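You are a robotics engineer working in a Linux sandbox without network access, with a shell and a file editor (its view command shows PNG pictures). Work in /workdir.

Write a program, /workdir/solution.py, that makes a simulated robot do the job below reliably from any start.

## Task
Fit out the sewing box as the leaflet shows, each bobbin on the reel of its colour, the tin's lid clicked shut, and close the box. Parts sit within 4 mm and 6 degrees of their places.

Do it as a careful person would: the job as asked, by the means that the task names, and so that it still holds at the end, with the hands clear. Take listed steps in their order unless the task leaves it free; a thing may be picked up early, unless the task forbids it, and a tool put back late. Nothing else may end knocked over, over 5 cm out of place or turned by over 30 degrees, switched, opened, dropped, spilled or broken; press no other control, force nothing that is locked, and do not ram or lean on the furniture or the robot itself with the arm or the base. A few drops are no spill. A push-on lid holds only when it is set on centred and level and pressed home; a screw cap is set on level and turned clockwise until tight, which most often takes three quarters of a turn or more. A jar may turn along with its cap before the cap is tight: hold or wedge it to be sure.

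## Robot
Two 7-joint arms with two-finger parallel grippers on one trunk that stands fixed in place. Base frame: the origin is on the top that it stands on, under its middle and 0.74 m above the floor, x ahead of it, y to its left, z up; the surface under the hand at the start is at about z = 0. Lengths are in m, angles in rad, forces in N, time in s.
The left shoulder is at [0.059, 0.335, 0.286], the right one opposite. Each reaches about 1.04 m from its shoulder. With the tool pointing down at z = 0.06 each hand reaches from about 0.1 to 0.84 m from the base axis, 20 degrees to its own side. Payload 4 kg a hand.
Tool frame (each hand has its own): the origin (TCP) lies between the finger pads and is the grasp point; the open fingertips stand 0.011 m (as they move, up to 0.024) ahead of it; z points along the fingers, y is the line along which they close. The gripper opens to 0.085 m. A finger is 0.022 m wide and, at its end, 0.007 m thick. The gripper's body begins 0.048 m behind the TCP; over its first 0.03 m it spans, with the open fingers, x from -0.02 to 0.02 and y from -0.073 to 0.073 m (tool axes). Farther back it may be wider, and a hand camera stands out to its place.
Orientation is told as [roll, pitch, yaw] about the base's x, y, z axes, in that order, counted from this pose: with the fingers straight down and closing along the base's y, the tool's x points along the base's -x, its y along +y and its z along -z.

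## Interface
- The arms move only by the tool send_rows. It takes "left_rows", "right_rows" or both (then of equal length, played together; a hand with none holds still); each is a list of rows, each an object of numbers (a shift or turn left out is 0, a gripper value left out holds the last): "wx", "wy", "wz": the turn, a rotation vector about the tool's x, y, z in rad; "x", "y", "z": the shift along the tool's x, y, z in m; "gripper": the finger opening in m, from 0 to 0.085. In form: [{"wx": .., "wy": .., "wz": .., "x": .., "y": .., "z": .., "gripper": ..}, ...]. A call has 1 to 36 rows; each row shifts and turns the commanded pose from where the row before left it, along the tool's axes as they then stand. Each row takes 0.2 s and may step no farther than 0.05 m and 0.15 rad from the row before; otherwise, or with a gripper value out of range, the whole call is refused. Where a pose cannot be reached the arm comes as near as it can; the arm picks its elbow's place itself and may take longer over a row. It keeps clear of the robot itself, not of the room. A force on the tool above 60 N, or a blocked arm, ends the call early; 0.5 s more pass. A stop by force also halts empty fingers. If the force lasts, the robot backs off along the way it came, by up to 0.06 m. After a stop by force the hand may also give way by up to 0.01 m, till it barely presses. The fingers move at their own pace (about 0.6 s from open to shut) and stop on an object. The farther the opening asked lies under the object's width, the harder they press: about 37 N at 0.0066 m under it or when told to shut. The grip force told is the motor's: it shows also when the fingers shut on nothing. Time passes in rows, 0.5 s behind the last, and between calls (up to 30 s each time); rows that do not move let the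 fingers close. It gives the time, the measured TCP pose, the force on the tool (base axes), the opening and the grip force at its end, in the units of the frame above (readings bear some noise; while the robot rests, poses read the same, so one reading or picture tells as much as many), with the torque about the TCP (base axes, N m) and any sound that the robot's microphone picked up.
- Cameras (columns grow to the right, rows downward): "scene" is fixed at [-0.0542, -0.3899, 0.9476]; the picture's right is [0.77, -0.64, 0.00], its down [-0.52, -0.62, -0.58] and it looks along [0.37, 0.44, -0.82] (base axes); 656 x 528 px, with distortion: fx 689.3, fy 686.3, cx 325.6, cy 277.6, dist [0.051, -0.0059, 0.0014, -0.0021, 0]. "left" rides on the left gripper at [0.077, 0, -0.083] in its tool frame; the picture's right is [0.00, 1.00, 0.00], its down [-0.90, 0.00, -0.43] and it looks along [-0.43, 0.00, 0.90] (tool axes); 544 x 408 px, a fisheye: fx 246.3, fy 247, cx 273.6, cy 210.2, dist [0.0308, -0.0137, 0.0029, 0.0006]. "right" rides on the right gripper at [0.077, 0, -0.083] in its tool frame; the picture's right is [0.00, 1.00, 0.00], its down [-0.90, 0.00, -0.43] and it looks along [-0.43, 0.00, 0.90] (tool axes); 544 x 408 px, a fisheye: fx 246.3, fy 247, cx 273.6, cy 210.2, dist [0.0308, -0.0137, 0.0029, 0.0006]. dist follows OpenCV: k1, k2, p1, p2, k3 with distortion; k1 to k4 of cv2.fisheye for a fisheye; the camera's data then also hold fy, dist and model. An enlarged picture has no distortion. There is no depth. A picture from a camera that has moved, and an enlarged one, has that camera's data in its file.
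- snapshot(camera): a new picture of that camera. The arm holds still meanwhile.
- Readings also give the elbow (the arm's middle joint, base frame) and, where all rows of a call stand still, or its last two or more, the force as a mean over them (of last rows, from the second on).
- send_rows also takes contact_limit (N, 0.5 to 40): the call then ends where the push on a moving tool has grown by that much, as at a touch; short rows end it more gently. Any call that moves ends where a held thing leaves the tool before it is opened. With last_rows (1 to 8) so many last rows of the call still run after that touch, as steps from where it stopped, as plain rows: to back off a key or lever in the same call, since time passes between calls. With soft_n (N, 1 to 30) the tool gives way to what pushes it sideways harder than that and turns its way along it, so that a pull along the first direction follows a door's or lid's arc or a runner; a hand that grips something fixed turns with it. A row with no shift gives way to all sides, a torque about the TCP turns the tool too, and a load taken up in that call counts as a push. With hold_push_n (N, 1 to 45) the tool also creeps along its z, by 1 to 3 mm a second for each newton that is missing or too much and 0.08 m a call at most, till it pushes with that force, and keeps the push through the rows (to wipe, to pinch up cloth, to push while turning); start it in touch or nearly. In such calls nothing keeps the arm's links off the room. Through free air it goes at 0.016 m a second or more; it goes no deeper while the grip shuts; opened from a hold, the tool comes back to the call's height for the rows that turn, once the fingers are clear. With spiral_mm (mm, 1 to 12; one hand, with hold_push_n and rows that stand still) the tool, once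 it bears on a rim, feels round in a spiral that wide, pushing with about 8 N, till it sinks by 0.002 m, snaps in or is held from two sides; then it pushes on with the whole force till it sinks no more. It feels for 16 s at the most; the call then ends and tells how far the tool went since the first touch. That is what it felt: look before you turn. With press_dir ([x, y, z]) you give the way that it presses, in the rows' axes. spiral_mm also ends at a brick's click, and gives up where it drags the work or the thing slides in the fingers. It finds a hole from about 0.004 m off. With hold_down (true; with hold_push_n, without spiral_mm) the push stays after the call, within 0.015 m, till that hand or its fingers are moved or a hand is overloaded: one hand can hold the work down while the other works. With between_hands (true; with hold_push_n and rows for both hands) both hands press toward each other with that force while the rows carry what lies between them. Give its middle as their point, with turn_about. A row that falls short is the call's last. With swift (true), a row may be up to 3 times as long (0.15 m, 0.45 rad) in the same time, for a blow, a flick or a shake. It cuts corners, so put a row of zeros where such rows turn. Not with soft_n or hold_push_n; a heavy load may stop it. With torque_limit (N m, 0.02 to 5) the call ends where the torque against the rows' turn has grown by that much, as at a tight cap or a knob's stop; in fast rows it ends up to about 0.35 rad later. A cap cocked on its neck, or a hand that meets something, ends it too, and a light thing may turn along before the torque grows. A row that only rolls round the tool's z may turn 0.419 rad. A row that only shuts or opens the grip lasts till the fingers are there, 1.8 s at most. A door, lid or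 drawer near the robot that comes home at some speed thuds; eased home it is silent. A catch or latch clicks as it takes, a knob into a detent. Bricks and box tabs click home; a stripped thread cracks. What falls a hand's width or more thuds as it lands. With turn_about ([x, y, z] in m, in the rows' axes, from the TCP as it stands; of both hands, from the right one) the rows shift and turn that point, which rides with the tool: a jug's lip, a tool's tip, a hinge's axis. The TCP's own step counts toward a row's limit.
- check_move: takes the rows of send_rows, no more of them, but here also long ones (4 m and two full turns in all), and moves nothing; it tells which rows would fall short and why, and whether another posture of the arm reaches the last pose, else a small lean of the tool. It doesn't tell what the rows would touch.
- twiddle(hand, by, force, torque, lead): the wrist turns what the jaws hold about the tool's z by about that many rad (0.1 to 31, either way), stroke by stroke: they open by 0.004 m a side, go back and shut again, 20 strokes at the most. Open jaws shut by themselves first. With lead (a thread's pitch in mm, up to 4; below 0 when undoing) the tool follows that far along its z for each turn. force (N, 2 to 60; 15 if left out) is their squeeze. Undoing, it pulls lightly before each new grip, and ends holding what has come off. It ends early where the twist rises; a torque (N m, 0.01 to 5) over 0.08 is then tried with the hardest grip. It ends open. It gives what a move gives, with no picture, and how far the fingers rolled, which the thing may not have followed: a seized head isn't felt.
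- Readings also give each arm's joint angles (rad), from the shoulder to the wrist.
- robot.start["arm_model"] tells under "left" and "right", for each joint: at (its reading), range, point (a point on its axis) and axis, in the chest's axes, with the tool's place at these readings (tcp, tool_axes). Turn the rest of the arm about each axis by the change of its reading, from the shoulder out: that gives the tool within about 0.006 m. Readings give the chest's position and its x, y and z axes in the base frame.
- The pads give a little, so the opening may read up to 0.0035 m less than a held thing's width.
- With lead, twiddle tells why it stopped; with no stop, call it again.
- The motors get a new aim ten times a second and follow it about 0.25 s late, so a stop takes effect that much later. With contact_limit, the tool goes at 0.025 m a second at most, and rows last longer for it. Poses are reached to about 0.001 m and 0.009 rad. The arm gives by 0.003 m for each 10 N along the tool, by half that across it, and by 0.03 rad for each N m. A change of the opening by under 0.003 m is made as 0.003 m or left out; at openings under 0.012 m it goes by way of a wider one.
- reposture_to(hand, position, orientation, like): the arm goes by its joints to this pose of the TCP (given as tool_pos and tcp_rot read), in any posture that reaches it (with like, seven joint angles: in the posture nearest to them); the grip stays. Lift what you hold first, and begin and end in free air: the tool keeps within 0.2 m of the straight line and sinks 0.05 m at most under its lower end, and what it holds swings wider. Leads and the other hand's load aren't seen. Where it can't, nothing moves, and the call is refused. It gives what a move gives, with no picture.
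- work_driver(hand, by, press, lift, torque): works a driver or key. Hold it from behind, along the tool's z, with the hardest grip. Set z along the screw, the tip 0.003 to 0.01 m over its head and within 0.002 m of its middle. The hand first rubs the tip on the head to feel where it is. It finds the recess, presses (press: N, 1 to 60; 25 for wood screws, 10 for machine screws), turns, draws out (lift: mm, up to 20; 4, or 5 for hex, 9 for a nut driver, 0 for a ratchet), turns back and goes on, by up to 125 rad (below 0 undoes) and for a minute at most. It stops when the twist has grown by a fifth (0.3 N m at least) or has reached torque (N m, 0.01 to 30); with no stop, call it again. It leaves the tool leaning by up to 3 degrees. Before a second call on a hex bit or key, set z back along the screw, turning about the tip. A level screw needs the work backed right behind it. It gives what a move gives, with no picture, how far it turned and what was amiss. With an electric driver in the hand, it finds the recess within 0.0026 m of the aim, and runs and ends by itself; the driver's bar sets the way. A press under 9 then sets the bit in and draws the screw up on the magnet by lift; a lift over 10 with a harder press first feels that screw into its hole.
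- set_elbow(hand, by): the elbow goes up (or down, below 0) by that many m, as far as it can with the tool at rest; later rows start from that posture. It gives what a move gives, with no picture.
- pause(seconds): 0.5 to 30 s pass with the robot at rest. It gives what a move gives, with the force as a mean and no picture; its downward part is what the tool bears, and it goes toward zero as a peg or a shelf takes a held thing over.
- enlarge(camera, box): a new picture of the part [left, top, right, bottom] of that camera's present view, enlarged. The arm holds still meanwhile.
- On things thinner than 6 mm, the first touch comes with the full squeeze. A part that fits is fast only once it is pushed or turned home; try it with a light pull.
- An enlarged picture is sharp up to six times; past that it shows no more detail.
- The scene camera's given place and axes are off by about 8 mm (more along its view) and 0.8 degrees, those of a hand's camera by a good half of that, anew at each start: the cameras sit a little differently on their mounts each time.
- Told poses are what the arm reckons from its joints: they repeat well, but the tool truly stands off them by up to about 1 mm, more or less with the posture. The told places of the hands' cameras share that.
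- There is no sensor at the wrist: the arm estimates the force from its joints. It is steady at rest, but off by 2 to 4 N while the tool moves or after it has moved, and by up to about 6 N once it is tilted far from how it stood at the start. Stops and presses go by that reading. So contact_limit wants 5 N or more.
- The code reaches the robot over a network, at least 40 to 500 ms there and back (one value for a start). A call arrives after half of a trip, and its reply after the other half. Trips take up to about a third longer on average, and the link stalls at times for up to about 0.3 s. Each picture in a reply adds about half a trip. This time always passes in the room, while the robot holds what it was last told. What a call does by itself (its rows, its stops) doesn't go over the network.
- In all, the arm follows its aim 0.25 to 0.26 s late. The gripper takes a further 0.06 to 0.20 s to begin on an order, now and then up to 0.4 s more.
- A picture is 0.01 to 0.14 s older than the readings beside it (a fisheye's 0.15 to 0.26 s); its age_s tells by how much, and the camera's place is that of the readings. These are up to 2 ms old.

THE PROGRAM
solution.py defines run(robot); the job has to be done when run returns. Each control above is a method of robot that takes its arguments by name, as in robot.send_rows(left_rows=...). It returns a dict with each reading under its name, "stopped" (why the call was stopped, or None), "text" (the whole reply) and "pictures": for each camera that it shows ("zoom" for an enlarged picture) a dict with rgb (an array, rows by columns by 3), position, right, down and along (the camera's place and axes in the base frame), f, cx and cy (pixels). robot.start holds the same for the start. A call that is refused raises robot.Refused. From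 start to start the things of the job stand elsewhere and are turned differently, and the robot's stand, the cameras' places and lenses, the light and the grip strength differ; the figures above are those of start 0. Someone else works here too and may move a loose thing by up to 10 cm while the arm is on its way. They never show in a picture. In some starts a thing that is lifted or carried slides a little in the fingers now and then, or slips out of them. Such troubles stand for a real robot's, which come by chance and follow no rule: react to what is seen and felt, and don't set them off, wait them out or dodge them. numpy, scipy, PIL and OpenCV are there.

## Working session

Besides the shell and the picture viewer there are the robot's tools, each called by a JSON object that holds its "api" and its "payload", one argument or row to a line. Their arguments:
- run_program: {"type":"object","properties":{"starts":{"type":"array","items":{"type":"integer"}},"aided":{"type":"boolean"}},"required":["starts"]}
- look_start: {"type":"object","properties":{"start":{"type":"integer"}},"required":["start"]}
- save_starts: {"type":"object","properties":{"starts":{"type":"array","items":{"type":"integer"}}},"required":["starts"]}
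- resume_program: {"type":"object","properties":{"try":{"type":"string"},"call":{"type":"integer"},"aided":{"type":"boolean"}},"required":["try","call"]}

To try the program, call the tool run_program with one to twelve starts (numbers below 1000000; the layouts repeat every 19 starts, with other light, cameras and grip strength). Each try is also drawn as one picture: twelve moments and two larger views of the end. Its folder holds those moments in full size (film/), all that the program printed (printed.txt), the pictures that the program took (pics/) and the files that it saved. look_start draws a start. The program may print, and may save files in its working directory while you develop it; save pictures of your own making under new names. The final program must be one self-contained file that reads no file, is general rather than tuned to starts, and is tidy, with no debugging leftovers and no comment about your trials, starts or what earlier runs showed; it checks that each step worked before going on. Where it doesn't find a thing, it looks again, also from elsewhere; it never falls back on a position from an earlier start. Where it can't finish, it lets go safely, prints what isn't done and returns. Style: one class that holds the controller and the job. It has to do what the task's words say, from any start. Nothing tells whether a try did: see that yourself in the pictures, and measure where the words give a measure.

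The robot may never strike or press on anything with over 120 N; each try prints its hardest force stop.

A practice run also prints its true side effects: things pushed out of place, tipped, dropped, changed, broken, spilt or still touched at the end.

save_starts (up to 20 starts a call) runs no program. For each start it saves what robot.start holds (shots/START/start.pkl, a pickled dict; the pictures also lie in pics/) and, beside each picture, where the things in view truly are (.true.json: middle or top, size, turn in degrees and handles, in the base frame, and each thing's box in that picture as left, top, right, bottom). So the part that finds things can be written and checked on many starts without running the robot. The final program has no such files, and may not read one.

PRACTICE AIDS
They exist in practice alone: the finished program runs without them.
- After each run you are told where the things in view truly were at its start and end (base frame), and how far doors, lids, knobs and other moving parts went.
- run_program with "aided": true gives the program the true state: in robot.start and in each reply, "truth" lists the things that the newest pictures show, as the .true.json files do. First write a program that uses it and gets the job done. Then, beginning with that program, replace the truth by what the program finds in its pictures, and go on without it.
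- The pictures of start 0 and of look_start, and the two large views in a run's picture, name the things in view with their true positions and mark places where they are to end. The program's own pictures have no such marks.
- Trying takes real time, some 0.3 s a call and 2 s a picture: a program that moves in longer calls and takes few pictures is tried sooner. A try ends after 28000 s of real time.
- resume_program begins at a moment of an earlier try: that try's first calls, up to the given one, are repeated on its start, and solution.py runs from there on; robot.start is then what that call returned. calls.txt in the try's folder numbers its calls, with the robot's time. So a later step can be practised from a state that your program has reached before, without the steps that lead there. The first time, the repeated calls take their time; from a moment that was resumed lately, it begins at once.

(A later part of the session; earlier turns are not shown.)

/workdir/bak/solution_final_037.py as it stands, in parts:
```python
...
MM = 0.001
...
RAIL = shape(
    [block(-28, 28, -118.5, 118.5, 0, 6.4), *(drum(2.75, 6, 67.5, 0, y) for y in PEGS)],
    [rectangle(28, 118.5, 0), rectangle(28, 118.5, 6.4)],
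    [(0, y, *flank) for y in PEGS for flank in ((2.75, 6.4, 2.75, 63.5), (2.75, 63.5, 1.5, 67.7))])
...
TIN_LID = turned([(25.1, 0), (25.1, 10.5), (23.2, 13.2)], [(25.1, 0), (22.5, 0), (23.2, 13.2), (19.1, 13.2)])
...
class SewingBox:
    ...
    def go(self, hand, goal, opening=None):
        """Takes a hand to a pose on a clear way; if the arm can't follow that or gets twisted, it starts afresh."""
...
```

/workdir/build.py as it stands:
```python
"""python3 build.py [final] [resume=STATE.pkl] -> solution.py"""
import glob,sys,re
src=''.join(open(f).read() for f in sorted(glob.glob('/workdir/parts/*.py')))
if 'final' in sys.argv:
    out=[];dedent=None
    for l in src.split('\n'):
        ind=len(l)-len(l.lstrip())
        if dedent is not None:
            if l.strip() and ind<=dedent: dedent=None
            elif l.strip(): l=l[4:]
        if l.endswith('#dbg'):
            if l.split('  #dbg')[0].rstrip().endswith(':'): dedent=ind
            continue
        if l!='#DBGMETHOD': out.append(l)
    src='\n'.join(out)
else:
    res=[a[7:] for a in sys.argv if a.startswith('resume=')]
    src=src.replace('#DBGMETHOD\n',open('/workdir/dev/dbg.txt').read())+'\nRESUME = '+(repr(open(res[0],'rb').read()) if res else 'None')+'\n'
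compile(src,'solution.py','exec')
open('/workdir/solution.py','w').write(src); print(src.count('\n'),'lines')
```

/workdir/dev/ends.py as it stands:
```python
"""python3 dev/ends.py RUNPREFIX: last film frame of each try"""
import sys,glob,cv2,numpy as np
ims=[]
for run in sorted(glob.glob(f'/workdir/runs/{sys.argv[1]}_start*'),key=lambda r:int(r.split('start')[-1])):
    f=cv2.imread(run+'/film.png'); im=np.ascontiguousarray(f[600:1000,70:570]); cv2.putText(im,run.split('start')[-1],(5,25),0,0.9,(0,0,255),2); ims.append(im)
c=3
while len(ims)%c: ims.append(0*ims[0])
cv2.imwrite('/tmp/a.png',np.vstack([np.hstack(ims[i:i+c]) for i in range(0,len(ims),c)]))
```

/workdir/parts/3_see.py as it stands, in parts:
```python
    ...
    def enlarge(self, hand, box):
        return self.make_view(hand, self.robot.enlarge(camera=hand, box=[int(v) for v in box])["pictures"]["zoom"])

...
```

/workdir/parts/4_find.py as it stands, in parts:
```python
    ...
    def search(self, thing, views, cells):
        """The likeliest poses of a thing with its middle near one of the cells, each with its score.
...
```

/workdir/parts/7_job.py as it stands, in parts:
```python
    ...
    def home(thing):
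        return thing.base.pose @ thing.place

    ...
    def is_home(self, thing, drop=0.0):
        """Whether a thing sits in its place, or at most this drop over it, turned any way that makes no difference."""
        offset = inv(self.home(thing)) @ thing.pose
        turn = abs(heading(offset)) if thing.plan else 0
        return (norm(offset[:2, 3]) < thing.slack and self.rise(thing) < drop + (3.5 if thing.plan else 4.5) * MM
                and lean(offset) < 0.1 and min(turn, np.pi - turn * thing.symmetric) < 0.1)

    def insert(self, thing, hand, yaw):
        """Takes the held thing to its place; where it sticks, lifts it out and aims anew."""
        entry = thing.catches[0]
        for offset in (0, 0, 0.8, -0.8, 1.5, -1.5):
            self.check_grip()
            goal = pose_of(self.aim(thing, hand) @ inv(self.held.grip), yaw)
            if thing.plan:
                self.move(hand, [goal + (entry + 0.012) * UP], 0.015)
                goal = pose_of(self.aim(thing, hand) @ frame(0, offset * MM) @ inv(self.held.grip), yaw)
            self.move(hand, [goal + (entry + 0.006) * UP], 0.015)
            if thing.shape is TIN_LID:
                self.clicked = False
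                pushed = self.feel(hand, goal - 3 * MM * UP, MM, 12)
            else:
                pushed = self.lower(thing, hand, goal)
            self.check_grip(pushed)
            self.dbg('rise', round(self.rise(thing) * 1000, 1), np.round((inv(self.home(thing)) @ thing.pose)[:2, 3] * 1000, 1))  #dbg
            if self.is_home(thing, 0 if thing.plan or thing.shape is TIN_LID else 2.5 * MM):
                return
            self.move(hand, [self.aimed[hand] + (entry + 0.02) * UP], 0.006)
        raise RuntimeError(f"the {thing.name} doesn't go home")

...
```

```bash
cd /workdir; python3 - <<'EOF'
import glob,re,collections
tot=collections.Counter(); 
for f in sorted(glob.glob('runs/0[23]*/log.txt')):
    part=None; seq=[]
    for l in open(f):
        m=re.search(r'=== (.*) t=',l)
        if m: part=m.group(1).strip(); seq=[]
        if part and ('reel' in part or 'bobbin' in part):
            s=l.strip()
            if s.split()[:1] in (['lower'],['rise'],['grip'],['plan']):
                seq.append(s[:110])
            if s.startswith('rise '):
                tot[part.split()[-1]]+=1
                r=float(s.split()[1])
                nl=sum(x.startswith('lower') for x in seq)
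                if r>7 or nl>2:
                    tot['odd '+part.split()[-1]]+=1
                    print(f,part); print('   '+'\n   '.join(seq))
                seq=[]
print(tot)
EOF
```

```text
runs/020_start3/log.txt red reel
   plan red reel left [ 0.061  0.116  0.054  0.    -0.25   2.372] [ 0.334  0.277  0.068  0.    -0.25   1.841] 2.0
   grip 0.68 0.73 [-0.  -1.  -0.7] [-0.019 -0.002  0.001]
   lower 60 [-0.2 -0.1  0.1  2.   5.   0.8]
   lower 0 [-0.4  0.6  2.6  2.   5.  -1.2]
   lower 0 [ 0.4 -0.   2.1 -1.  -2.   2.8]
   grip 0.66 0.71 [ 0.1 -0.3 -0.6] [-0.011 -0.001  0.001]
   rise 2.1 [0.4 0.1]
runs/020_start9/log.txt purple bobbin
   grip 0.76 0.81 [-0.   0.2 -0.4] [ 0.002 -0.001  0.   ]
   lower 16 [ 0.3  0.  -0.  -2.2  3.8 -3. ]
   lower 0 [-0.1  0.8  4.8 -0.2  2.8 -3. ]
   lower 0 [ 0.7 -0.1  4.9  3.8 -4.2  0. ]
   lower 0 [ 0.2 -0.1  4.8 -3.2  3.8 -6. ]
   grip 0.76 0.81 [-0.3  0.  -0.4] [ 0.002 -0.001  0.   ]
   rise 4.9 [ 0.2 -0.2]
runs/020_start9/log.txt purple bobbin
   grip 0.77 0.82 [ 0.1 -0.1 -0.4] [ 0.002 -0.001  0.   ]
   lower 16 [ 0.   0.1  0.2 -3.2  3.8 -6.2]
   lower 0 [ 0.3  0.4  4.5  1.8 -0.2  0.8]
   lower 0 [ 0.8  0.4  4.5 -0.2 -0.2  0.8]
   lower 0 [0.9 0.2 4.7 0.8 0.8 1.8]
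   grip 0.81 0.86 [-0.1  0.1 -0.2] [ 0.003 -0.001  0.   ]
   rise 4.7 [0.9 0.2]
runs/020_start9/log.txt purple bobbin
   grip 0.77 0.82 [-0.   0.1 -0.5] [ 0.004 -0.001  0.   ]
   lower 16 [-0.2  0.1 -0.4  1.8 -0.2  1.7]
   lower 0 [-0.4  0.3  4.7 -0.2  2.8 -1.3]
   lower 0 [ 0.2  0.2  4.6 -1.2  0.8 -1.3]
   lower 0 [ 0.4  0.1  4.5 -2.2  0.8 -1.3]
   grip 0.76 0.81 [ 0.2  0.  -0.2] [ 0.003 -0.001  0.   ]
   rise 4.5 [0.5 0.1]
runs/020_start9/log.txt purple bobbin
   grip 0.77 0.82 [-0.2  0.  -0.4] [ 0.003 -0.001  0.   ]
   lower 16 [ 0.3 -0.5  0.3 -0.2  0.8 -1.3]
   lower 0 [-0.  -0.5  4.4 -1.2  2.8 -1.3]
   lower 0 [ 0.8 -0.1  4.5 -4.2  6.8 -3.3]
   lower 0 [ 0.8 -0.2  4.4 -0.2  7.8 -3.3]
   grip 0.79 0.84 [-0.1  0.  -0.3] [ 0.004 -0.001  0.   ]
   rise 4.5 [ 0.7 -0.3]
runs/020_start9/log.txt purple bobbin
   grip 0.77 0.82 [-0.1  0.2 -0.5] [ 0.006 -0.002  0.   ]
   lower 16 [ 0.  -0.5 -0.  -1.2 -4.2 -5.2]
   lower 0 [ 0.2 -0.4  4.7 -1.2 -0.2 -1.2]
   lower 0 [ 0.7 -0.3  4.7 -2.2 -0.2 -1.2]
   lower 0 [ 0.7 -0.1  4.5 -5.2  4.8 -3.2]
   grip 0.72 0.77 [-0.3 -0.  -0.2] [ 0.003 -0.001  0.   ]
   rise 4.6 [ 0.8 -0.2]
runs/021_start27/log.txt red bobbin
   plan red bobbin right [0.127 0.186 0.027 0.    0.    0.   ] [0.334 0.183 0.085 0.    0.    0.031] 1.51
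   grip 0.52 0.59 [-0.7  0.2  1.1] [ 0.001 -0.034  0.   ]
   lower 16 [ 0.1  0.1  0.3  6.  -0.   3.1]
   lower 0 [0.4 0.3 2.5 2.  3.  3.1]
   lower 0 [ 0.3  0.7  2.4 -0.  -4.  -2.9]
   grip 0.55 0.6 [-0.6  0.1  0.9] [ 0.001 -0.017  0.   ]
   rise 2.5 [0.5 0.7]
runs/024_start42/log.txt yellow bobbin
   plan yellow bobbin left [0.479 0.072 0.027 0.    0.    1.833] [0.332 0.23  0.085 0.    0.    1.822] 0.75
   grip 0.6 0.66 [-0.1  0.8  0.1] [ 0.052  0.014 -0.   ]
   lower 16 [ 0.5  0.4  0.5  2.  -0.   0.5]
   lower 0 [ 0.3  0.1  2.6  2.  -0.   0.5]
   lower 0 [ 0.8 -0.2  2.4 -3.   0.   0.5]
   grip 0.61 0.67 [-0.3  0.6  0.4] [ 0.053  0.014 -0.   ]
   rise 2.5 [ 0.8 -0.1]
runs/026_start32/log.txt blue reel
   plan blue reel left [ 0.178 -0.114  0.042  0.     0.     1.309] [0.344 0.149 0.056 0.    0.    2.549] 1.12
   grip 0.74 0.79 [-0.2 -0.5 -0.5] [-0.005 -0.002  0.   ]
   lower 60 [ 0.7 -0.2 -0.1  0.  -3.   0.6]
   lower 0 [-0.3 -0.7  2.5  0.  -2.   2.6]
   lower 0 [ 0.3 -0.8  2.5  1.   2.   0.6]
   lower 0 [ 1.3 -0.9  1.9  0.   9.   0.6]
   grip 0.75 0.8 [-0.4 -0.3  0.1] [ 0.004  0.005 -0.   ]
   rise 2.1 [ 1.4 -1.4]
runs/026_start33/log.txt yellow reel
   plan yellow reel right [ 0.14  -0.066  0.052  0.     0.    -2.88 ] [ 0.353  0.23   0.066  0.     0.    -2.444]
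   grip 0.71 0.76 [ 0.4  0.3 -0.1] [ 0.007 -0.002  0.   ]
   lower 60 [ 0.1  0.6 -0.6  4.  -5.   2.1]
   lower 0 [-0.   0.6  2.5 -3.   4.   1.1]
   lower 0 [0.2 1.1 2.4 1.  3.  2.1]
   grip 0.69 0.74 [ 0.4 -0.1 -0.2] [0.002 0.    0.   ]
   rise 2.5 [0.2 1.2]
runs/026_start63/log.txt green bobbin
   plan green bobbin right [ 0.058  0.061  0.029  0.    -0.25  -2.356] [ 0.328  0.185  0.087  0.    -0.25  -4.393
   plan green bobbin right [ 0.058  0.061  0.029  0.    -0.25  -2.356] [ 0.33   0.185  0.087 -0.    -0.25  -0.205
   plan green bobbin right [ 0.058  0.061  0.029  0.    -0.25  -2.356] [ 0.328  0.185  0.087  0.    -0.25  -3.87 
   plan green bobbin right [ 0.058  0.061  0.029  0.    -0.25  -2.356] [ 0.328  0.185  0.087  0.    -0.25  -4.132
   plan green bobbin right [ 0.058  0.061  0.029  0.    -0.25  -2.356] [ 0.329  0.186  0.087  0.    -0.25  -4.655
   plan green bobbin right [ 0.058  0.061  0.029  0.    -0.25  -2.356] [ 0.33   0.185  0.087  0.    -0.25   0.057
   plan green bobbin right [ 0.063  0.065  0.029  0.    -0.5   -2.618] [ 0.33   0.18   0.088 -0.    -0.5   -4.393
   plan green bobbin right [ 0.063  0.065  0.029  0.    -0.5   -2.618] [ 0.329  0.179  0.088 -0.    -0.5   -4.655
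   plan green bobbin right [ 0.063  0.065  0.029  0.    -0.5   -2.618] [ 0.333  0.181  0.088  0.    -0.5   -3.87 
   plan green bobbin right [ 0.063  0.065  0.029  0.    -0.5   -2.618] [ 0.332  0.18   0.088 -0.    -0.5   -4.132
   plan green bobbin right [ 0.063  0.065  0.029  0.    -0.5   -2.618] [ 0.334  0.182  0.088  0.    -0.5   -3.608
   plan green bobbin right [ 0.063  0.066  0.029  0.    -0.5   -2.356] [ 0.33   0.18   0.088 -0.    -0.5   -4.393
   grip 0.43 0.53 [ 1.1 -0.   0.4] [ 0.059  0.015 -0.   ]
   lower 16 [ 0.   0.3  2.8 -4.   2.   2.6]
   lower 16 [ 0.8  0.6  2.9 -5.  -2.   4.6]
   lower 16 [ 1.2  1.1  2.8 -5.  -5.   2.6]
   grip 0.41 0.55 [ 1.  -0.   0.4] [0.059 0.016 0.   ]
   rise 18.4 [1.4 1.2]
runs/027_start35/log.txt blue reel
   plan blue reel left [ 0.146 -0.025  0.052  0.     0.     2.094] [0.335 0.144 0.066 0.    0.    2.305] 1.08
   grip 0.73 0.78 [ 0.   0.2 -0.6] [-0.003 -0.003  0.   ]
   lower 60 [ 0.  -0.4 -0.3  5.   0.  -1. ]
   lower 0 [-0.2  0.3  3.   5.   0.   1. ]
   lower 0 [ 0.5 -0.2  2.6  5.   2.   1. ]
   lower 0 [ 0.9 -0.5  0.8  2.   4.  -2. ]
   grip 0.44 0.74 [-0.3  0.6  1.4] [ 0.003  0.001 -0.   ]
   rise 0.9 [ 1.  -0.7]
runs/027_start35/log.txt red bobbin
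   plan red bobbin left [ 0.518 -0.15   0.027  0.     0.     1.833] [0.342 0.279 0.085 0.    0.    1.783] 0.93
   grip 0.56 0.61 [ 0.1 -0.4 -0. ] [0.018 0.005 0.   ]
   lower 16 [ 0.9  0.1 -0.1  4.   4.   0.8]
   lower 0 [-0.2 -0.3  2.6 -3.   4.   0.8]
   lower 0 [ 1.  -0.1  2.3 -6.   7.   2.8]
   grip 0.58 0.63 [-0.  -0.6  0.7] [0.011 0.003 0.   ]
   rise 2.4 [ 1.2 -0.2]
runs/027_start39/log.txt yellow bobbin
   plan yellow bobbin left [ 0.092  0.041  0.029  0.    -0.25   3.142] [ 0.332  0.23   0.087  0.    -0.25   2.875
   plan yellow bobbin left [ 0.092  0.041  0.029  0.    -0.25   3.142] [ 0.332  0.23   0.087  0.    -0.25   3.137
   plan yellow bobbin left [ 0.092  0.041  0.029  0.    -0.25   3.142] [ 0.332  0.229  0.087  0.    -0.25   3.923
   plan yellow bobbin left [ 0.092  0.041  0.029  0.    -0.25   3.142] [ 0.333  0.229  0.087  0.    -0.25   4.184
   plan yellow bobbin left [ 0.092  0.041  0.029  0.    -0.25   3.142] [ 0.333  0.229  0.087  0.    -0.25   4.446
   plan yellow bobbin left [ 0.092  0.041  0.029  0.    -0.25   3.403] [ 0.332  0.23   0.087  0.    -0.25   2.875
   grip 0.57 0.65 [ 0.5 -0.6  0.4] [0.013 0.053 0.   ]
   lower 16 [ 0.5 -0.8  0.7  0.  -2.   2.3]
   lower 0 [ 0.6 -0.1  2.5  0.  -2.   2.3]
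   lower 0 [ 0.9 -0.1  2.4  0.  -2.   2.3]
   grip 0.56 0.62 [ 0.8 -0.7  1. ] [0.012 0.048 0.   ]
   rise 2.4 [ 0.9 -0.1]
runs/027_start48/log.txt blue reel
   plan blue reel right [ 0.141  0.007  0.052  0.     0.    -0.   ] [ 0.177  0.115  0.066  0.     0.    -2.385] 1
   grip 0.73 0.78 [0.8 1.2 0.2] [-0.001  0.002 -0.   ]
   lower 60 [0.2 0.1 0.4 0.  4.  2.5]
   lower 0 [-0.8 -0.1  3.6  2.   4.   2.5]
   lower 0 [-0.5  0.5  3.5  2.   6.   0.5]
   lower 0 [0.3 1.6 2.1 0.  6.  2.5]
   grip 0.51 0.76 [ 0.3  0.8 -0.3] [-0.006 -0.009  0.   ]
   rise 2.1 [-1.9  0.5]
runs/027_start48/log.txt yellow bobbin
   plan yellow bobbin right [ 0.478 -0.029  0.027  0.     0.    -1.274] [ 0.268  0.112  0.086  0.     0.    -1.33
   grip 0.52 0.57 [-0.  -0.   0.4] [ 0.005 -0.019  0.   ]
   lower 16 [ 0.4 -0.6 -0.1  1.   3.  -3.4]
   lower 0 [-0.   0.5  2.5  3.   3.  -3.4]
   lower 0 [ 0.6  1.   2.2  1.   3.  -1.4]
   grip 0.52 0.57 [0.2 0.4 0.9] [ 0.004 -0.014  0.   ]
   rise 2.3 [-1.1  0.5]
runs/028_start45/log.txt blue reel
   plan blue reel right [ 0.089 -0.04   0.054  0.    -0.25  -3.403] [ 0.371  0.161  0.069  0.    -0.25  -0.908] 2
   grip 0.31 0.42 [ 2.7 -2.7 -9.6] [-0.068 -0.036 -0.   ]
   lower 60 [ 0.4 -0.3 -1.4 -1.  -2.  -3.2]
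   lower 0 [ 0.3 -0.   3.3 -1.  -1.   5.8]
   lower 0 [ 0.6  0.5  3.2  5.  -1.   3.8]
   lower 0 [ 0.8  1.   3.4  8.   1.  -7.2]
   grip 0.42 0.68 [ 0.7  0.6 -2.4] [ 0.002  0.008 -0.002]
   rise 3.5 [1.3 1.1]
runs/031_start2/log.txt blue reel
   plan blue reel right [ 0.43   0.066  0.052  0.     0.    -4.189] [ 0.325  0.141  0.066  0.     0.    -3.997] 0
   grip 0.66 0.71 [ 0.4 -0.1 -0.3] [-0.003 -0.003 -0.   ]
   lower 60 [-0.4 -0.2  0.4 -5.   4.   0.3]
   lower 0 [ 0.5  0.2  2.7  1.  -2.   0.3]
   lower 0 [ 0.8  0.6  2.6 -3.  -2.   0.3]
   lower 0 [ 0.8  1.2  1.8 -5.   2.  -1.7]
   grip 0.68 0.73 [-0.1  0.1  0.6] [-0.001  0.002 -0.   ]
   rise 1.8 [0.9 1.4]
runs/031_start5/log.txt green bobbin
   plan green bobbin left [0.489 0.09  0.027 0.    0.    2.094] [0.334 0.184 0.084 0.    0.    1.829] 0.71
   grip 0.56 0.61 [ 0.2 -0.8  0.8] [ 0.017  0.004 -0.   ]
   lower 16 [-0.  -0.3  0.1 -3.  -2.  -2.9]
   lower 0 [-0.3 -0.1  2.6 -3.  -2.  -2.9]
   lower 0 [ 0.7 -0.5  2.5 -1.   5.   6.1]
   grip 0.55 0.62 [-0.2 -0.3  1.1] [ 0.051  0.015 -0.   ]
   rise 2.5 [ 0.7 -0.6]
runs/033_start20/log.txt blue reel
   plan blue reel left [0.401 0.017 0.052 0.    0.    1.571] [0.334 0.141 0.067 0.    0.    2.339] 0.94
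   grip 0.75 0.8 [-0.4 -0.5  0.1] [-0.007  0.001 -0.   ]
   lower 60 [ 0.2  0.   0.1 -4.  -3.   0.4]
   lower 0 [ 0.2 -0.8  3.5 -4.  -1.   0.4]
   lower 0 [ 0.8 -0.6  3.1 -5.   2.  -1.6]
   lower 0 [ 1.2 -0.8  1.1 -6.   4.   0.4]
   grip 0.74 0.79 [-0.3 -0.   0.1] [-0.002  0.003 -0.   ]
   rise 1.2 [ 1.5 -0.7]
runs/033_start20/log.txt red bobbin
   plan red bobbin left [0.47  0.277 0.027 0.    0.    1.571] [0.337 0.276 0.085 0.    0.    1.553] 0.74
   grip 0.59 0.66 [-0.4 -0.2 -1.3] [0.037 0.    0.   ]
   lower 16 [0.1 0.  0.9 1.  0.  0.3]
   lower 0 [0.1 0.1 3.4 1.  0.  0.3]
   lower 0 [ 0.9 -0.2  3.2  1.   0.   0.3]
   lower 0 [ 1.  -0.5  3.1 -3.  -2.   0.3]
   grip 0.64 0.69 [-0.1 -0.4 -0.9] [0.014 0.    0.   ]
   rise 3.1 [ 1.1 -0.4]
runs/033_start55/log.txt red bobbin
   grip 0.24 0.46 [ 2.9  1.3 14. ] [ 0.048 -0.175 -0.   ]
   lower 16 [-0.5 -0.1 -1.4 -1.5  2.2  2. ]
   lower 0 [-0.3  0.6  5.1  0.5 -2.8  0. ]
   lower 0 [  1.7   1.4   3.4   7.5 -11.8  -7. ]
   lower 0 [ 0.  -1.3 -1.1 -7.5  9.2  6. ]
   grip 0.45 0.69 [ -3.2  -1.  -10.2] [-0.053  0.192  0.001]
   rise -9.3 [-3.4 -2.8]
runs/034_start57/log.txt red bobbin
   plan red bobbin left [ 0.289 -0.342  0.029  0.     0.25   1.571] [0.334 0.272 0.087 0.    0.25  1.313] 2.25
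   grip 0.37 0.72 [0.2 0.5 3.5] [ 0.055 -0.014 -0.   ]
   lower 16 [0.7 0.4 0.  0.6 3.4 4. ]
   lower 0 [ 0.6  0.1  3.1 -1.4  2.4 -5. ]
   lower 0 [ 1.  -0.2  2.8 -3.4 -3.6  2. ]
   lower 0 [ 0.8  0.3  2.6 -6.4  2.4 -2. ]
   grip 0.72 0.77 [-0.2 -0.2  0.3] [ 0.006 -0.001 -0.   ]
   rise 2.7 [1.  0.2]
runs/034_start57/log.txt purple bobbin
   plan purple bobbin right [ 0.281  0.351  0.029  0.     0.25  -1.556] [ 0.335  0.093  0.087  0.     0.25  -2.87
   grip 0.51 0.62 [1.8 0.5 2.9] [-0.008  0.034  0.   ]
   lower 16 [ 0.4  0.9  1.3 -2.   1.  -5.1]
   lower 0 [ 0.2  0.1 16.4 -1.   0.   3.9]
   lower 0 [-0.2  0.2  1.  -1.   2.  -5.1]
   grip 0.59 0.64 [ 0.7  0.3 -0.5] [ 0.001 -0.002  0.   ]
   rise 1.0 [-0.2  0.3]
runs/034_start62/log.txt red bobbin
   plan red bobbin right [ 0.13   0.306  0.029  0.    -0.25  -3.613] [ 0.335  0.277  0.087 -0.    -0.25  -4.202] 
   plan red bobbin right [ 0.13   0.306  0.029  0.    -0.25  -3.613] [ 0.335  0.278  0.087  0.    -0.25  -4.464] 
   plan red bobbin right [ 0.13   0.306  0.029  0.    -0.25  -3.613] [ 0.335  0.277  0.087  0.    -0.25  -3.94 ] 
   plan red bobbin right [ 0.13   0.306  0.029  0.    -0.25  -3.613] [ 0.336  0.277  0.087  0.    -0.25  -0.013] 
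   plan red bobbin right [ 0.13   0.306  0.029  0.    -0.25  -3.613] [ 0.336  0.277  0.087  0.    -0.25   0.248] 
   plan red bobbin right [ 0.13   0.306  0.029  0.    -0.25  -3.613] [ 0.336  0.277  0.087  0.    -0.25   0.51 ] 
   plan red bobbin right [ 0.13   0.306  0.029  0.    -0.25  -3.874] [ 0.335  0.277  0.087 -0.    -0.25  -4.202] 
   plan red bobbin right [ 0.13   0.306  0.029  0.    -0.25  -3.874] [ 0.335  0.278  0.087  0.    -0.25  -4.464] 
   plan red bobbin right [ 0.136  0.304  0.029  0.    -0.5   -3.351] [ 0.339  0.273  0.087  0.    -0.5   -3.94 ] 
   grip 0.45 0.59 [-1.   0.8 -0.6] [ 0.044  0.043 -0.   ]
   lower 16 [ 0.2  0.4  0.5  0.  -0.  -0.2]
   lower 0 [ 0.5  0.2  2.7  2.  -1.   1.8]
   lower 0 [ 0.5  0.3  2.6 -3.  -1.   1.8]
   lower 0 [ 0.6  0.6  2.4 -7.  -5.   2.8]
   grip 0.51 0.64 [ 1.  -0.8 -8.7] [-0.018 -0.019 -0.   ]
   rise 2.5 [0.6 0.9]
runs/035_start69/log.txt blue reel
   plan blue reel left [ 0.276 -0.027  0.042  0.     0.     1.309] [0.333 0.138 0.056 0.    0.    2.357] 0.94
   grip 0.72 0.77 [-0.1 -0.5  0. ] [-0.006 -0.003 -0.   ]
   lower 60 [-0.4  0.4 -0.2  3.   5.   1.5]
   lower 0 [ 0.  -0.5  2.6  3.   4.   1.5]
   lower 0 [ 0.6 -0.6  2.5  0.   2.  -0.5]
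   grip 0.74 0.79 [-0.2 -0.6  0.3] [-0.004 -0.001 -0.   ]
   rise 2.5 [ 0.7 -0.6]
Counter({'reel': 334, 'bobbin': 333, 'odd bobbin': 17, 'odd reel': 9})
```

```bash
cd /workdir; cat > solution.py <<'EOF'
import numpy as np
def run(robot):
    s = robot.start
    hand = min(("left", "right"), key=lambda h: s[f"{h}_gripper_width"] + 10 * (abs(s[f"{h}_tool_pos"][1]) > 0.4))
    print(hand, s[f"{hand}_tool_pos"], s[f"{hand}_ft_force"], s[f"{hand}_gripper_width"])
    robot.enlarge(camera=hand, box=[136, 40, 408, 312])
    robot.send_rows(**{f"{hand}_rows": [{"gripper": 0.0344}, {"x": 0}]})
    robot.enlarge(camera=hand, box=[136, 40, 408, 312])
    robot.send_rows(**{f"{hand}_rows": [{"z": -0.0133}] * 6 + [{"x": 0}]})
    robot.enlarge(camera=hand, box=[136, 40, 408, 312])
EOF
```

```text
(no output)
```

{"api": "resume_program", "payload": {
  "try": "039_start108",
  "call": 381
}}

```text
start 108: the program ran to its end; ended at 670 s after 5 calls; force stops 0; side effects: none; picture: runs/040_start108/film.png
truly, at the start (base frame, m): sewing box middle [0.289, 0.184, 0.018], turned -79.0 degrees; long divider middle [0.496, 0.463, 0.026], turned -88.0 degrees; short divider middle [0.462, 0.462, 0.026], turned -88.0 degrees; short divider middle [0.428, 0.46, 0.026], turned -88.0 degrees; peg rail middle [0.35, -0.122, 0.034], turned -93.0 degrees; cotton reel middle [0.067, -0.109, 0.022], turned 165.0 degrees; full bobbin middle [0.134, 0.157, 0.006], turned 130.0 degrees; cotton reel middle [0.199, -0.009, 0.022], turned 58.0 degrees; full bobbin middle [0.287, -0.092, 0.006], turned 87.0 degrees; cotton reel middle [0.129, 0.091, 0.022], turned 86.0 degrees; full bobbin middle [0.131, 0.043, 0.006], turned -157.0 degrees; cotton reel middle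 [0.177, -0.113, 0.022], turned -56.0 degrees; full bobbin middle [0.245, -0.147, 0.006], turned -111.0 degrees; cotton reel middle [0.173, -0.191, 0.022], turned -86.0 degrees; full bobbin middle [0.288, -0.236, 0.006], turned -95.0 degrees; felt pincushion middle [0.45, 0.096, 0.018], turned -14.0 degrees
truly, at the end (base frame, m): sewing box middle [0.29, 0.184, 0.018], turned -79.0 degrees; long divider middle [0.298, 0.185, 0.028], turned -79.0 degrees; short divider middle [0.268, 0.138, 0.028], turned 11.0 degrees; short divider middle [0.252, 0.217, 0.028], turned 10.0 degrees; peg rail middle [0.336, 0.193, 0.042], turned -79.0 degrees; cotton reel middle [0.318, 0.281, 0.038], turned -138.0 degrees; full bobbin middle [0.134, 0.157, 0.006], turned 130.0 degrees; cotton reel middle [0.327, 0.238, 0.038], turned 99.0 degrees; full bobbin middle [0.287, -0.092, 0.006], turned 87.0 degrees; cotton reel middle [0.335, 0.194, 0.038], turned -17.0 degrees; full bobbin middle [0.131, 0.043, 0.006], turned -157.0 degrees; cotton reel middle [0.345, 0.148, 0.038], turned 22.0 degrees; full bobbin middle [0.245, -0.147, 0.006], turned -111.0 degrees; cotton reel middle [0.173, -0.191, 0.022], turned -86.0 degrees; full bobbin middle [0.288, -0.236, 0.006], turned -95.0 degrees; felt pincushion middle [0.45, 0.096, 0.018], turned -14.0 degrees
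left [0.3469, 0.148, 0.1009] [-0.7, -2.1, 1.1] 0.0258
```

```bash
cd /workdir; cat dev/sub.py; python3 - <<'EOF'
p='parts/7_job.py'; s=open(p).read()
old='''    def insert(self, thing, hand, yaw):
        """Takes the held thing to its place; where it sticks, lifts it out and aims anew."""
'''
new='''    def is_threaded(self, thing):
        """Whether a reel or bobbin is so far down its peg that it slides home when let go."""
        offset = (thing.pose - self.home(thing))[:3, 3]
        return thing.base.shape is RAIL and norm(offset[:2]) < 8 * MM and offset[2] < thing.catches[0] - 8 * MM

    def insert(self, thing, hand, yaw):
        """Takes the held thing to its place; where it sticks, lifts it out and aims anew.

        What binds on a peg is not lifted, for it would take the rail along.
        """
'''
assert s.count(old)==1; s=s.replace(old,new)
old='''            if self.is_home(thing, 0 if thing.plan or thing.shape is TIN_LID else 2.5 * MM):
'''
new='''            if self.is_threaded(thing) or self.is_home(thing, 0 if thing.plan or thing.shape is TIN_LID else 2.5 * MM):
'''
assert s.count(old)==1; s=s.replace(old,new)
open(p,'w').write(s)
EOF
python3 build.py final; diff solution.py bak/solution_final_037.py; awk 'length>120' solution.py | wc -l; python3 -c "import ast;ast.parse(open('solution.py').read())"; cp solution.py bak/solution_final_041.py; uptime
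```

```text
def sub(f,a,b,all=False):
    f='/workdir/parts/'+[n for n in __import__('os').listdir('/workdir/parts') if n.startswith(str(f))][0]
    s=open(f).read(); assert s.count(a)==1 or (all and a in s),(f,s.count(a),a); open(f,'w').write(s.replace(a,b))
1878 lines
1595,1599d1594
<     def is_threaded(self, thing):
<         """Whether a reel or bobbin is so far down its peg that it slides home when let go."""
<         offset = (thing.pose - self.home(thing))[:3, 3]
<         return thing.base.shape is RAIL and norm(offset[:2]) < 8 * MM and offset[2] < thing.catches[0] - 8 * MM
< 
1601,1604c1596
<         """Takes the held thing to its place; where it sticks, lifts it out and aims anew.
< 
<         What binds on a peg is not lifted, for it would take the rail along.
<         """
---
>         """Takes the held thing to its place; where it sticks, lifts it out and aims anew."""
1619c1611
<             if self.is_threaded(thing) or self.is_home(thing, 0 if thing.plan or thing.shape is TIN_LID else 2.5 * MM):
---
>             if self.is_home(thing, 0 if thing.plan or thing.shape is TIN_LID else 2.5 * MM):
0
 03:15:35 up 21:06,  0 users,  load average: 0.00, 0.04, 0.26
```

{"api": "run_program", "payload": {
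  "starts": [93,94,95,96,97,98]
}}

```text
start 93: the program ran to its end; ended at 1357 s after 731 calls; force stops 0; side effects: none; picture: runs/041_start93/film.png
truly, at the start (base frame, m): sewing box middle [0.313, 0.092, 0.018], turned -92.0 degrees; long divider middle [0.477, 0.336, 0.026], turned -93.0 degrees; short divider middle [0.443, 0.338, 0.026], turned -93.0 degrees; short divider middle [0.409, 0.34, 0.026], turned -93.0 degrees; peg rail middle [0.353, -0.194, 0.034], turned -90.0 degrees; cotton reel middle [0.062, -0.18, 0.022], turned 83.0 degrees; full bobbin middle [0.411, -0.331, 0.006], turned 167.0 degrees; cotton reel middle [0.123, -0.256, 0.022], turned -27.0 degrees; full bobbin middle [0.262, -0.261, 0.006], turned 178.0 degrees; cotton reel middle [0.282, -0.391, 0.022], turned 2.0 degrees; full bobbin middle [0.264, -0.163, 0.006], turned 176.0 degrees; cotton reel middle [0.105, 0.163, 0.022], turned -49.0 degrees; full bobbin middle [0.415, -0.257, 0.006], turned 98.0 degrees; cotton reel middle [0.477, 0.046, 0.022], turned -102.0 degrees; full bobbin middle [0.201, -0.089, 0.006], turned 16.0 degrees; felt pincushion middle [0.464, 0.123, 0.018], turned 155.0 degrees
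truly, at the end (base frame, m): sewing box middle [0.313, 0.092, 0.018], turned -92.0 degrees; long divider middle [0.32, 0.091, 0.028], turned -92.0 degrees; short divider middle [0.283, 0.132, 0.028], turned -2.0 degrees; short divider middle [0.281, 0.052, 0.028], turned -2.0 degrees; peg rail middle [0.362, 0.09, 0.042], turned -92.0 degrees; full bobbin middle [0.365, 0.18, 0.066], turned -90.0 degrees; full bobbin middle [0.363, 0.135, 0.066], turned 176.0 degrees; cotton reel middle [0.363, 0.09, 0.038], turned -45.0 degrees; full bobbin middle [0.363, 0.09, 0.066], turned 176.0 degrees; full bobbin middle [0.361, 0.045, 0.066], turned 88.0 degrees; cotton reel middle [0.36, 0.0, 0.038], turned -74.0 degrees; full bobbin middle [0.36, 0.0, 0.066], turned 15.0 degrees; felt pincushion middle [0.278, 0.173, 0.026], turned 154.0 degrees; steel thimble middle [0.257, 0.093, 0.019], turned 111.0 degrees; needle case middle [0.293, 0.092, 0.037], turned -6.0 degrees; box lid middle [0.313, 0.091, 0.074], turned 88.0 degrees
At 825 s: the green bobbin isn't between the fingers
The job is done.

start 94: the program ran to its end; ended at 1576 s after 763 calls; force stops 0; side effects: none; picture: runs/041_start94/film.png
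truly, at the start (base frame, m): sewing box middle [0.271, 0.202, 0.018], turned -89.0 degrees; long divider middle [0.442, 0.455, 0.026], turned -88.0 degrees; short divider middle [0.408, 0.454, 0.026], turned -88.0 degrees; short divider middle [0.374, 0.453, 0.026], turned -88.0 degrees; peg rail middle [0.352, -0.069, 0.034], turned -92.0 degrees; cotton reel middle [0.431, 0.059, 0.022], turned -123.0 degrees; full bobbin middle [0.413, -0.224, 0.006], turned 1.0 degrees; cotton reel middle [0.203, -0.162, 0.022], turned -55.0 degrees; full bobbin middle [0.03, -0.089, 0.006], turned -162.0 degrees; cotton reel middle [0.251, -0.002, 0.022], turned -49.0 degrees; full bobbin middle [0.207, -0.067, 0.006], turned 28.0 degrees; cotton reel middle [0.161, -0.032, 0.022], turned 5.0 degrees; full bobbin middle [0.611, -0.13, 0.006], turned -180.0 degrees; cotton reel middle [0.278, -0.233, 0.022], turned 52.0 degrees; full bobbin middle [0.077, 0.071, 0.006], turned -56.0 degrees; felt pincushion middle [0.447, 0.231, 0.018], turned -31.0 degrees
truly, at the end (base frame, m): sewing box middle [0.271, 0.202, 0.018], turned -89.0 degrees; long divider middle [0.279, 0.201, 0.028], turned -89.0 degrees; short divider middle [0.24, 0.241, 0.028], turned 1.0 degrees; short divider middle [0.242, 0.161, 0.028], turned 1.0 degrees; peg rail middle [0.32, 0.203, 0.042], turned -89.0 degrees; cotton reel middle [0.32, 0.293, 0.038], turned -108.0 degrees; full bobbin middle [0.32, 0.293, 0.066], turned -58.0 degrees; cotton reel middle [0.32, 0.248, 0.038], turned -69.0 degrees; cotton reel middle [0.32, 0.202, 0.038], turned -19.0 degrees; full bobbin middle [0.32, 0.203, 0.066], turned 26.0 degrees; cotton reel middle [0.321, 0.158, 0.038], turned -21.0 degrees; full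 bobbin middle [0.32, 0.158, 0.066], turned 151.0 degrees; cotton reel middle [0.321, 0.113, 0.038], turned 67.0 degrees; full bobbin middle [0.321, 0.113, 0.066], turned -70.0 degrees; felt pincushion middle [0.233, 0.282, 0.026], turned -75.0 degrees; steel thimble middle [0.215, 0.2, 0.019], turned -27.0 degrees
At 722 s: the blue reel isn't between the fingers
At 1340 s: the tin lid doesn't sit in its place
The job is done.

start 95: the program ran to its end; ended at 1202 s after 717 calls; force stops 0; side effects: none; picture: runs/041_start95/film.png
truly, at the start (base frame, m): sewing box middle [0.285, 0.185, 0.018], turned -90.0 degrees; long divider middle [0.484, 0.49, 0.026], turned -87.0 degrees; short divider middle [0.45, 0.488, 0.026], turned -87.0 degrees; short divider middle [0.416, 0.486, 0.026], turned -87.0 degrees; peg rail middle [0.357, -0.114, 0.034], turned -93.0 degrees; cotton reel middle [0.433, -0.042, 0.022], turned 144.0 degrees; full bobbin middle [0.287, -0.342, 0.006], turned -38.0 degrees; cotton reel middle [0.425, 0.159, 0.022], turned -18.0 degrees; full bobbin middle [0.13, -0.125, 0.006], turned -11.0 degrees; cotton reel middle [0.244, -0.145, 0.022], turned -136.0 degrees; full bobbin middle [0.229, 0.01, 0.006], turned 88.0 degrees; cotton reel middle [0.109, 0.167, 0.022], turned -173.0 degrees; full bobbin middle [0.455, -0.102, 0.006], turned 33.0 degrees; cotton reel middle [0.43, 0.107, 0.022], turned 127.0 degrees; full bobbin middle [0.28, 0.351, 0.006], turned -77.0 degrees; felt pincushion middle [0.434, 0.356, 0.018], turned -89.0 degrees
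truly, at the end (base frame, m): sewing box middle [0.285, 0.185, 0.018], turned -90.0 degrees; long divider middle [0.293, 0.185, 0.028], turned -90.0 degrees; short divider middle [0.254, 0.145, 0.028], turned 0.0 degrees; short divider middle [0.254, 0.225, 0.028], turned 0.0 degrees; peg rail middle [0.334, 0.187, 0.042], turned -90.0 degrees; cotton reel middle [0.335, 0.277, 0.038], turned 143.0 degrees; full bobbin middle [0.335, 0.277, 0.066], turned 127.0 degrees; cotton reel middle [0.334, 0.232, 0.038], turned -18.0 degrees; full bobbin middle [0.335, 0.232, 0.066], turned 4.0 degrees; cotton reel middle [0.334, 0.186, 0.038], turned -91.0 degrees; full bobbin middle [0.334, 0.186, 0.066], turned 89.0 degrees; cotton reel middle [0.334, 0.142, 0.038], turned 142.0 degrees; full bobbin middle [0.334, 0.142, 0.066], turned 26.0 degrees; cotton reel middle [0.333, 0.096, 0.038], turned 141.0 degrees; full bobbin middle [0.333, 0.097, 0.066], turned -93.0 degrees; felt pincushion middle [0.248, 0.266, 0.026], turned 165.0 degrees
The job is done.

start 96: the program ran to its end; ended at 1487 s after 782 calls; force stops 0; side effects: none; picture: runs/041_start96/film.png
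truly, at the start (base frame, m): sewing box middle [0.285, 0.185, 0.018], turned -90.0 degrees; long divider middle [0.456, 0.473, 0.026], turned -67.0 degrees; short divider middle [0.425, 0.46, 0.026], turned -67.0 degrees; short divider middle [0.394, 0.447, 0.026], turned -67.0 degrees; peg rail middle [0.319, -0.12, 0.034], turned -87.0 degrees; cotton reel middle [0.44, -0.118, 0.022], turned -133.0 degrees; full bobbin middle [0.47, 0.277, 0.006], turned 109.0 degrees; cotton reel middle [0.236, -0.05, 0.022], turned -142.0 degrees; full bobbin middle [0.093, 0.042, 0.006], turned 88.0 degrees; cotton reel middle [0.117, -0.014, 0.022], turned 90.0 degrees; full bobbin middle [0.134, -0.224, 0.006], turned -40.0 degrees; cotton reel middle [0.401, 0.017, 0.022], turned 98.0 degrees; full bobbin middle [0.136, 0.03, 0.006], turned -118.0 degrees; cotton reel middle [0.149, -0.114, 0.022], turned -177.0 degrees; full bobbin middle [0.486, 0.161, 0.006], turned 18.0 degrees; felt pincushion middle [0.124, 0.115, 0.018], turned -2.0 degrees
truly, at the end (base frame, m): sewing box middle [0.285, 0.185, 0.018], turned -90.0 degrees; long divider middle [0.293, 0.184, 0.028], turned -90.0 degrees; short divider middle [0.255, 0.225, 0.028], turned 0.0 degrees; short divider middle [0.255, 0.145, 0.028], turned 0.0 degrees; peg rail middle [0.334, 0.184, 0.042], turned -90.0 degrees; cotton reel middle [0.335, 0.275, 0.038], turned -106.0 degrees; full bobbin middle [0.334, 0.275, 0.066], turned 109.0 degrees; cotton reel middle [0.335, 0.229, 0.038], turned -142.0 degrees; full bobbin middle [0.334, 0.229, 0.066], turned 102.0 degrees; cotton reel middle [0.334, 0.183, 0.038], turned 15.0 degrees; cotton reel middle [0.334, 0.139, 0.038], turned 50.0 degrees; full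 bobbin middle [0.334, 0.139, 0.066], turned -118.0 degrees; cotton reel middle [0.333, 0.093, 0.038], turned -162.0 degrees; full bobbin middle [0.333, 0.095, 0.066], turned 64.0 degrees; felt pincushion middle [0.249, 0.265, 0.026], turned -47.0 degrees; steel thimble middle [0.23, 0.185, 0.019], turned 9.0 degrees
At 444 s: the peg rail has slipped out of the fingers
At 593 s: the red reel isn't between the fingers
At 803 s: the blue reel has slipped out of the fingers
The job is done.

start 97: the program ran to its end; ended at 1396 s after 806 calls; force stops 0; side effects: none; picture: runs/041_start97/film.png
truly, at the start (base frame, m): sewing box middle [0.28, 0.189, 0.018], turned -94.0 degrees; long divider middle [0.437, 0.501, 0.026], turned -98.0 degrees; short divider middle [0.403, 0.506, 0.026], turned -98.0 degrees; short divider middle [0.369, 0.511, 0.026], turned -98.0 degrees; peg rail middle [0.361, -0.123, 0.034], turned -88.0 degrees; cotton reel middle [0.223, -0.085, 0.022], turned 49.0 degrees; full bobbin middle [0.113, 0.19, 0.006], turned 38.0 degrees; cotton reel middle [0.445, 0.225, 0.022], turned -52.0 degrees; full bobbin middle [0.16, -0.182, 0.006], turned 87.0 degrees; cotton reel middle [0.095, -0.047, 0.022], turned 157.0 degrees; full bobbin middle [0.502, -0.045, 0.006], turned 161.0 degrees; cotton reel middle [0.43, 0.066, 0.022], turned 100.0 degrees; full bobbin middle [0.055, -0.119, 0.006], turned 28.0 degrees; cotton reel middle [0.451, -0.083, 0.022], turned 21.0 degrees; full bobbin middle [0.255, -0.037, 0.006], turned 165.0 degrees; felt pincushion middle [0.488, 0.133, 0.018], turned -80.0 degrees
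truly, at the end (base frame, m): sewing box middle [0.281, 0.189, 0.018], turned -94.0 degrees; long divider middle [0.289, 0.188, 0.028], turned -94.0 degrees; short divider middle [0.253, 0.231, 0.028], turned -4.0 degrees; short divider middle [0.248, 0.151, 0.028], turned -4.0 degrees; peg rail middle [0.33, 0.185, 0.042], turned -94.0 degrees; cotton reel middle [0.336, 0.275, 0.038], turned 19.0 degrees; full bobbin middle [0.336, 0.275, 0.066], turned 109.0 degrees; cotton reel middle [0.333, 0.23, 0.038], turned -57.0 degrees; full bobbin middle [0.333, 0.23, 0.066], turned 98.0 degrees; cotton reel middle [0.33, 0.185, 0.038], turned 138.0 degrees; full bobbin middle [0.33, 0.186, 0.066], turned -158.0 degrees; cotton reel middle [0.326, 0.14, 0.038], turned 110.0 degrees; full bobbin middle [0.327, 0.14, 0.066], turned 28.0 degrees; cotton reel middle [0.323, 0.095, 0.038], turned 16.0 degrees; full bobbin middle [0.323, 0.096, 0.066], turned 176.0 degrees; felt pincushion middle [0.25, 0.273, 0.026], turned -169.0 degrees
At 324 s: the left short divider has slipped out of the fingers
At 416 s: the left short divider has slipped out of the fingers
At 680 s: the red reel isn't where it was
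The job is done.

start 98: the program ran to its end; ended at 1706 s after 797 calls; force stops 0; side effects: none; picture: runs/041_start98/film.png
truly, at the start (base frame, m): sewing box middle [0.285, 0.185, 0.018], turned -90.0 degrees; long divider middle [0.507, 0.425, 0.026], turned -91.0 degrees; short divider middle [0.473, 0.425, 0.026], turned -91.0 degrees; short divider middle [0.439, 0.426, 0.026], turned -91.0 degrees; peg rail middle [0.33, -0.091, 0.034], turned -90.0 degrees; cotton reel middle [0.113, 0.163, 0.022], turned 53.0 degrees; full bobbin middle [0.264, -0.142, 0.006], turned 143.0 degrees; cotton reel middle [0.418, 0.142, 0.022], turned -37.0 degrees; full bobbin middle [0.461, -0.107, 0.006], turned -27.0 degrees; cotton reel middle [0.515, -0.182, 0.022], turned -171.0 degrees; full bobbin middle [0.196, 0.017, 0.006], turned 120.0 degrees; cotton reel middle [0.201, -0.223, 0.022], turned 54.0 degrees; full bobbin middle [0.266, -0.09, 0.006], turned -151.0 degrees; cotton reel middle [0.019, -0.174, 0.022], turned 133.0 degrees; full bobbin middle [0.164, 0.239, 0.006], turned 167.0 degrees; felt pincushion middle [0.452, 0.263, 0.018], turned -108.0 degrees
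truly, at the end (base frame, m): sewing box middle [0.284, 0.186, 0.018], turned -90.0 degrees; long divider middle [0.292, 0.186, 0.028], turned -90.0 degrees; short divider middle [0.254, 0.146, 0.028], turned 0.0 degrees; short divider middle [0.253, 0.226, 0.028], turned 0.0 degrees; peg rail middle [0.333, 0.186, 0.042], turned -90.0 degrees; cotton reel middle [0.333, 0.277, 0.038], turned -37.0 degrees; full bobbin middle [0.333, 0.277, 0.066], turned 143.0 degrees; cotton reel middle [0.333, 0.232, 0.038], turned -7.0 degrees; full bobbin middle [0.333, 0.231, 0.066], turned -26.0 degrees; cotton reel middle [0.333, 0.187, 0.038], turned -124.0 degrees; full bobbin middle [0.333, 0.187, 0.066], turned 120.0 degrees; cotton reel middle [0.333, 0.141, 0.038], turned 114.0 degrees; full bobbin middle [0.333, 0.141, 0.066], turned -151.0 degrees; cotton reel middle [0.333, 0.096, 0.038], turned 43.0 degrees; full bobbin middle [0.334, 0.097, 0.066], turned 167.0 degrees; felt pincushion middle [0.246, 0.267, 0.026], turned 146.0 degrees
At 342 s: the left short divider has slipped out of the fingers
At 536 s: the right short divider has slipped out of the fingers
At 652 s: the right short divider has slipped out of the fingers
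The job is done.
```

```bash
cd /workdir; python3 dev/ends.py 041; python3 dev/last.py 041_start93 041_start94 041_start95 041_start96 041_start97 041_start98; cat dev/last.py
```

```text
import sys,glob
import numpy as np, cv2
ims=[]
for a in sys.argv[1:]:
    d,k=(a.split(':')+['6'])[:2]
    fs=sorted(glob.glob(f'/workdir/runs/{d}/pics/*_zoom.png'),key=lambda f:int(f.split('/')[-1].split('_')[0]))
    im=cv2.imread(fs[-int(k)])
    im=np.clip(im*(200/np.percentile(im,95)),0,255).astype(np.uint8)[::-1,::-1]
    im=np.ascontiguousarray(cv2.resize(im,(400,400),interpolation=cv2.INTER_AREA))
    cv2.putText(im,'%s -%s'%(d.split('start')[-1],k),(5,22),0,0.7,(0,0,255),2); ims.append(im)
while len(ims)%4: ims.append(ims[0]*0)
cv2.imwrite('/tmp/b.png',np.vstack([np.hstack(ims[i:i+4]) for i in range(0,len(ims),4)]))
```

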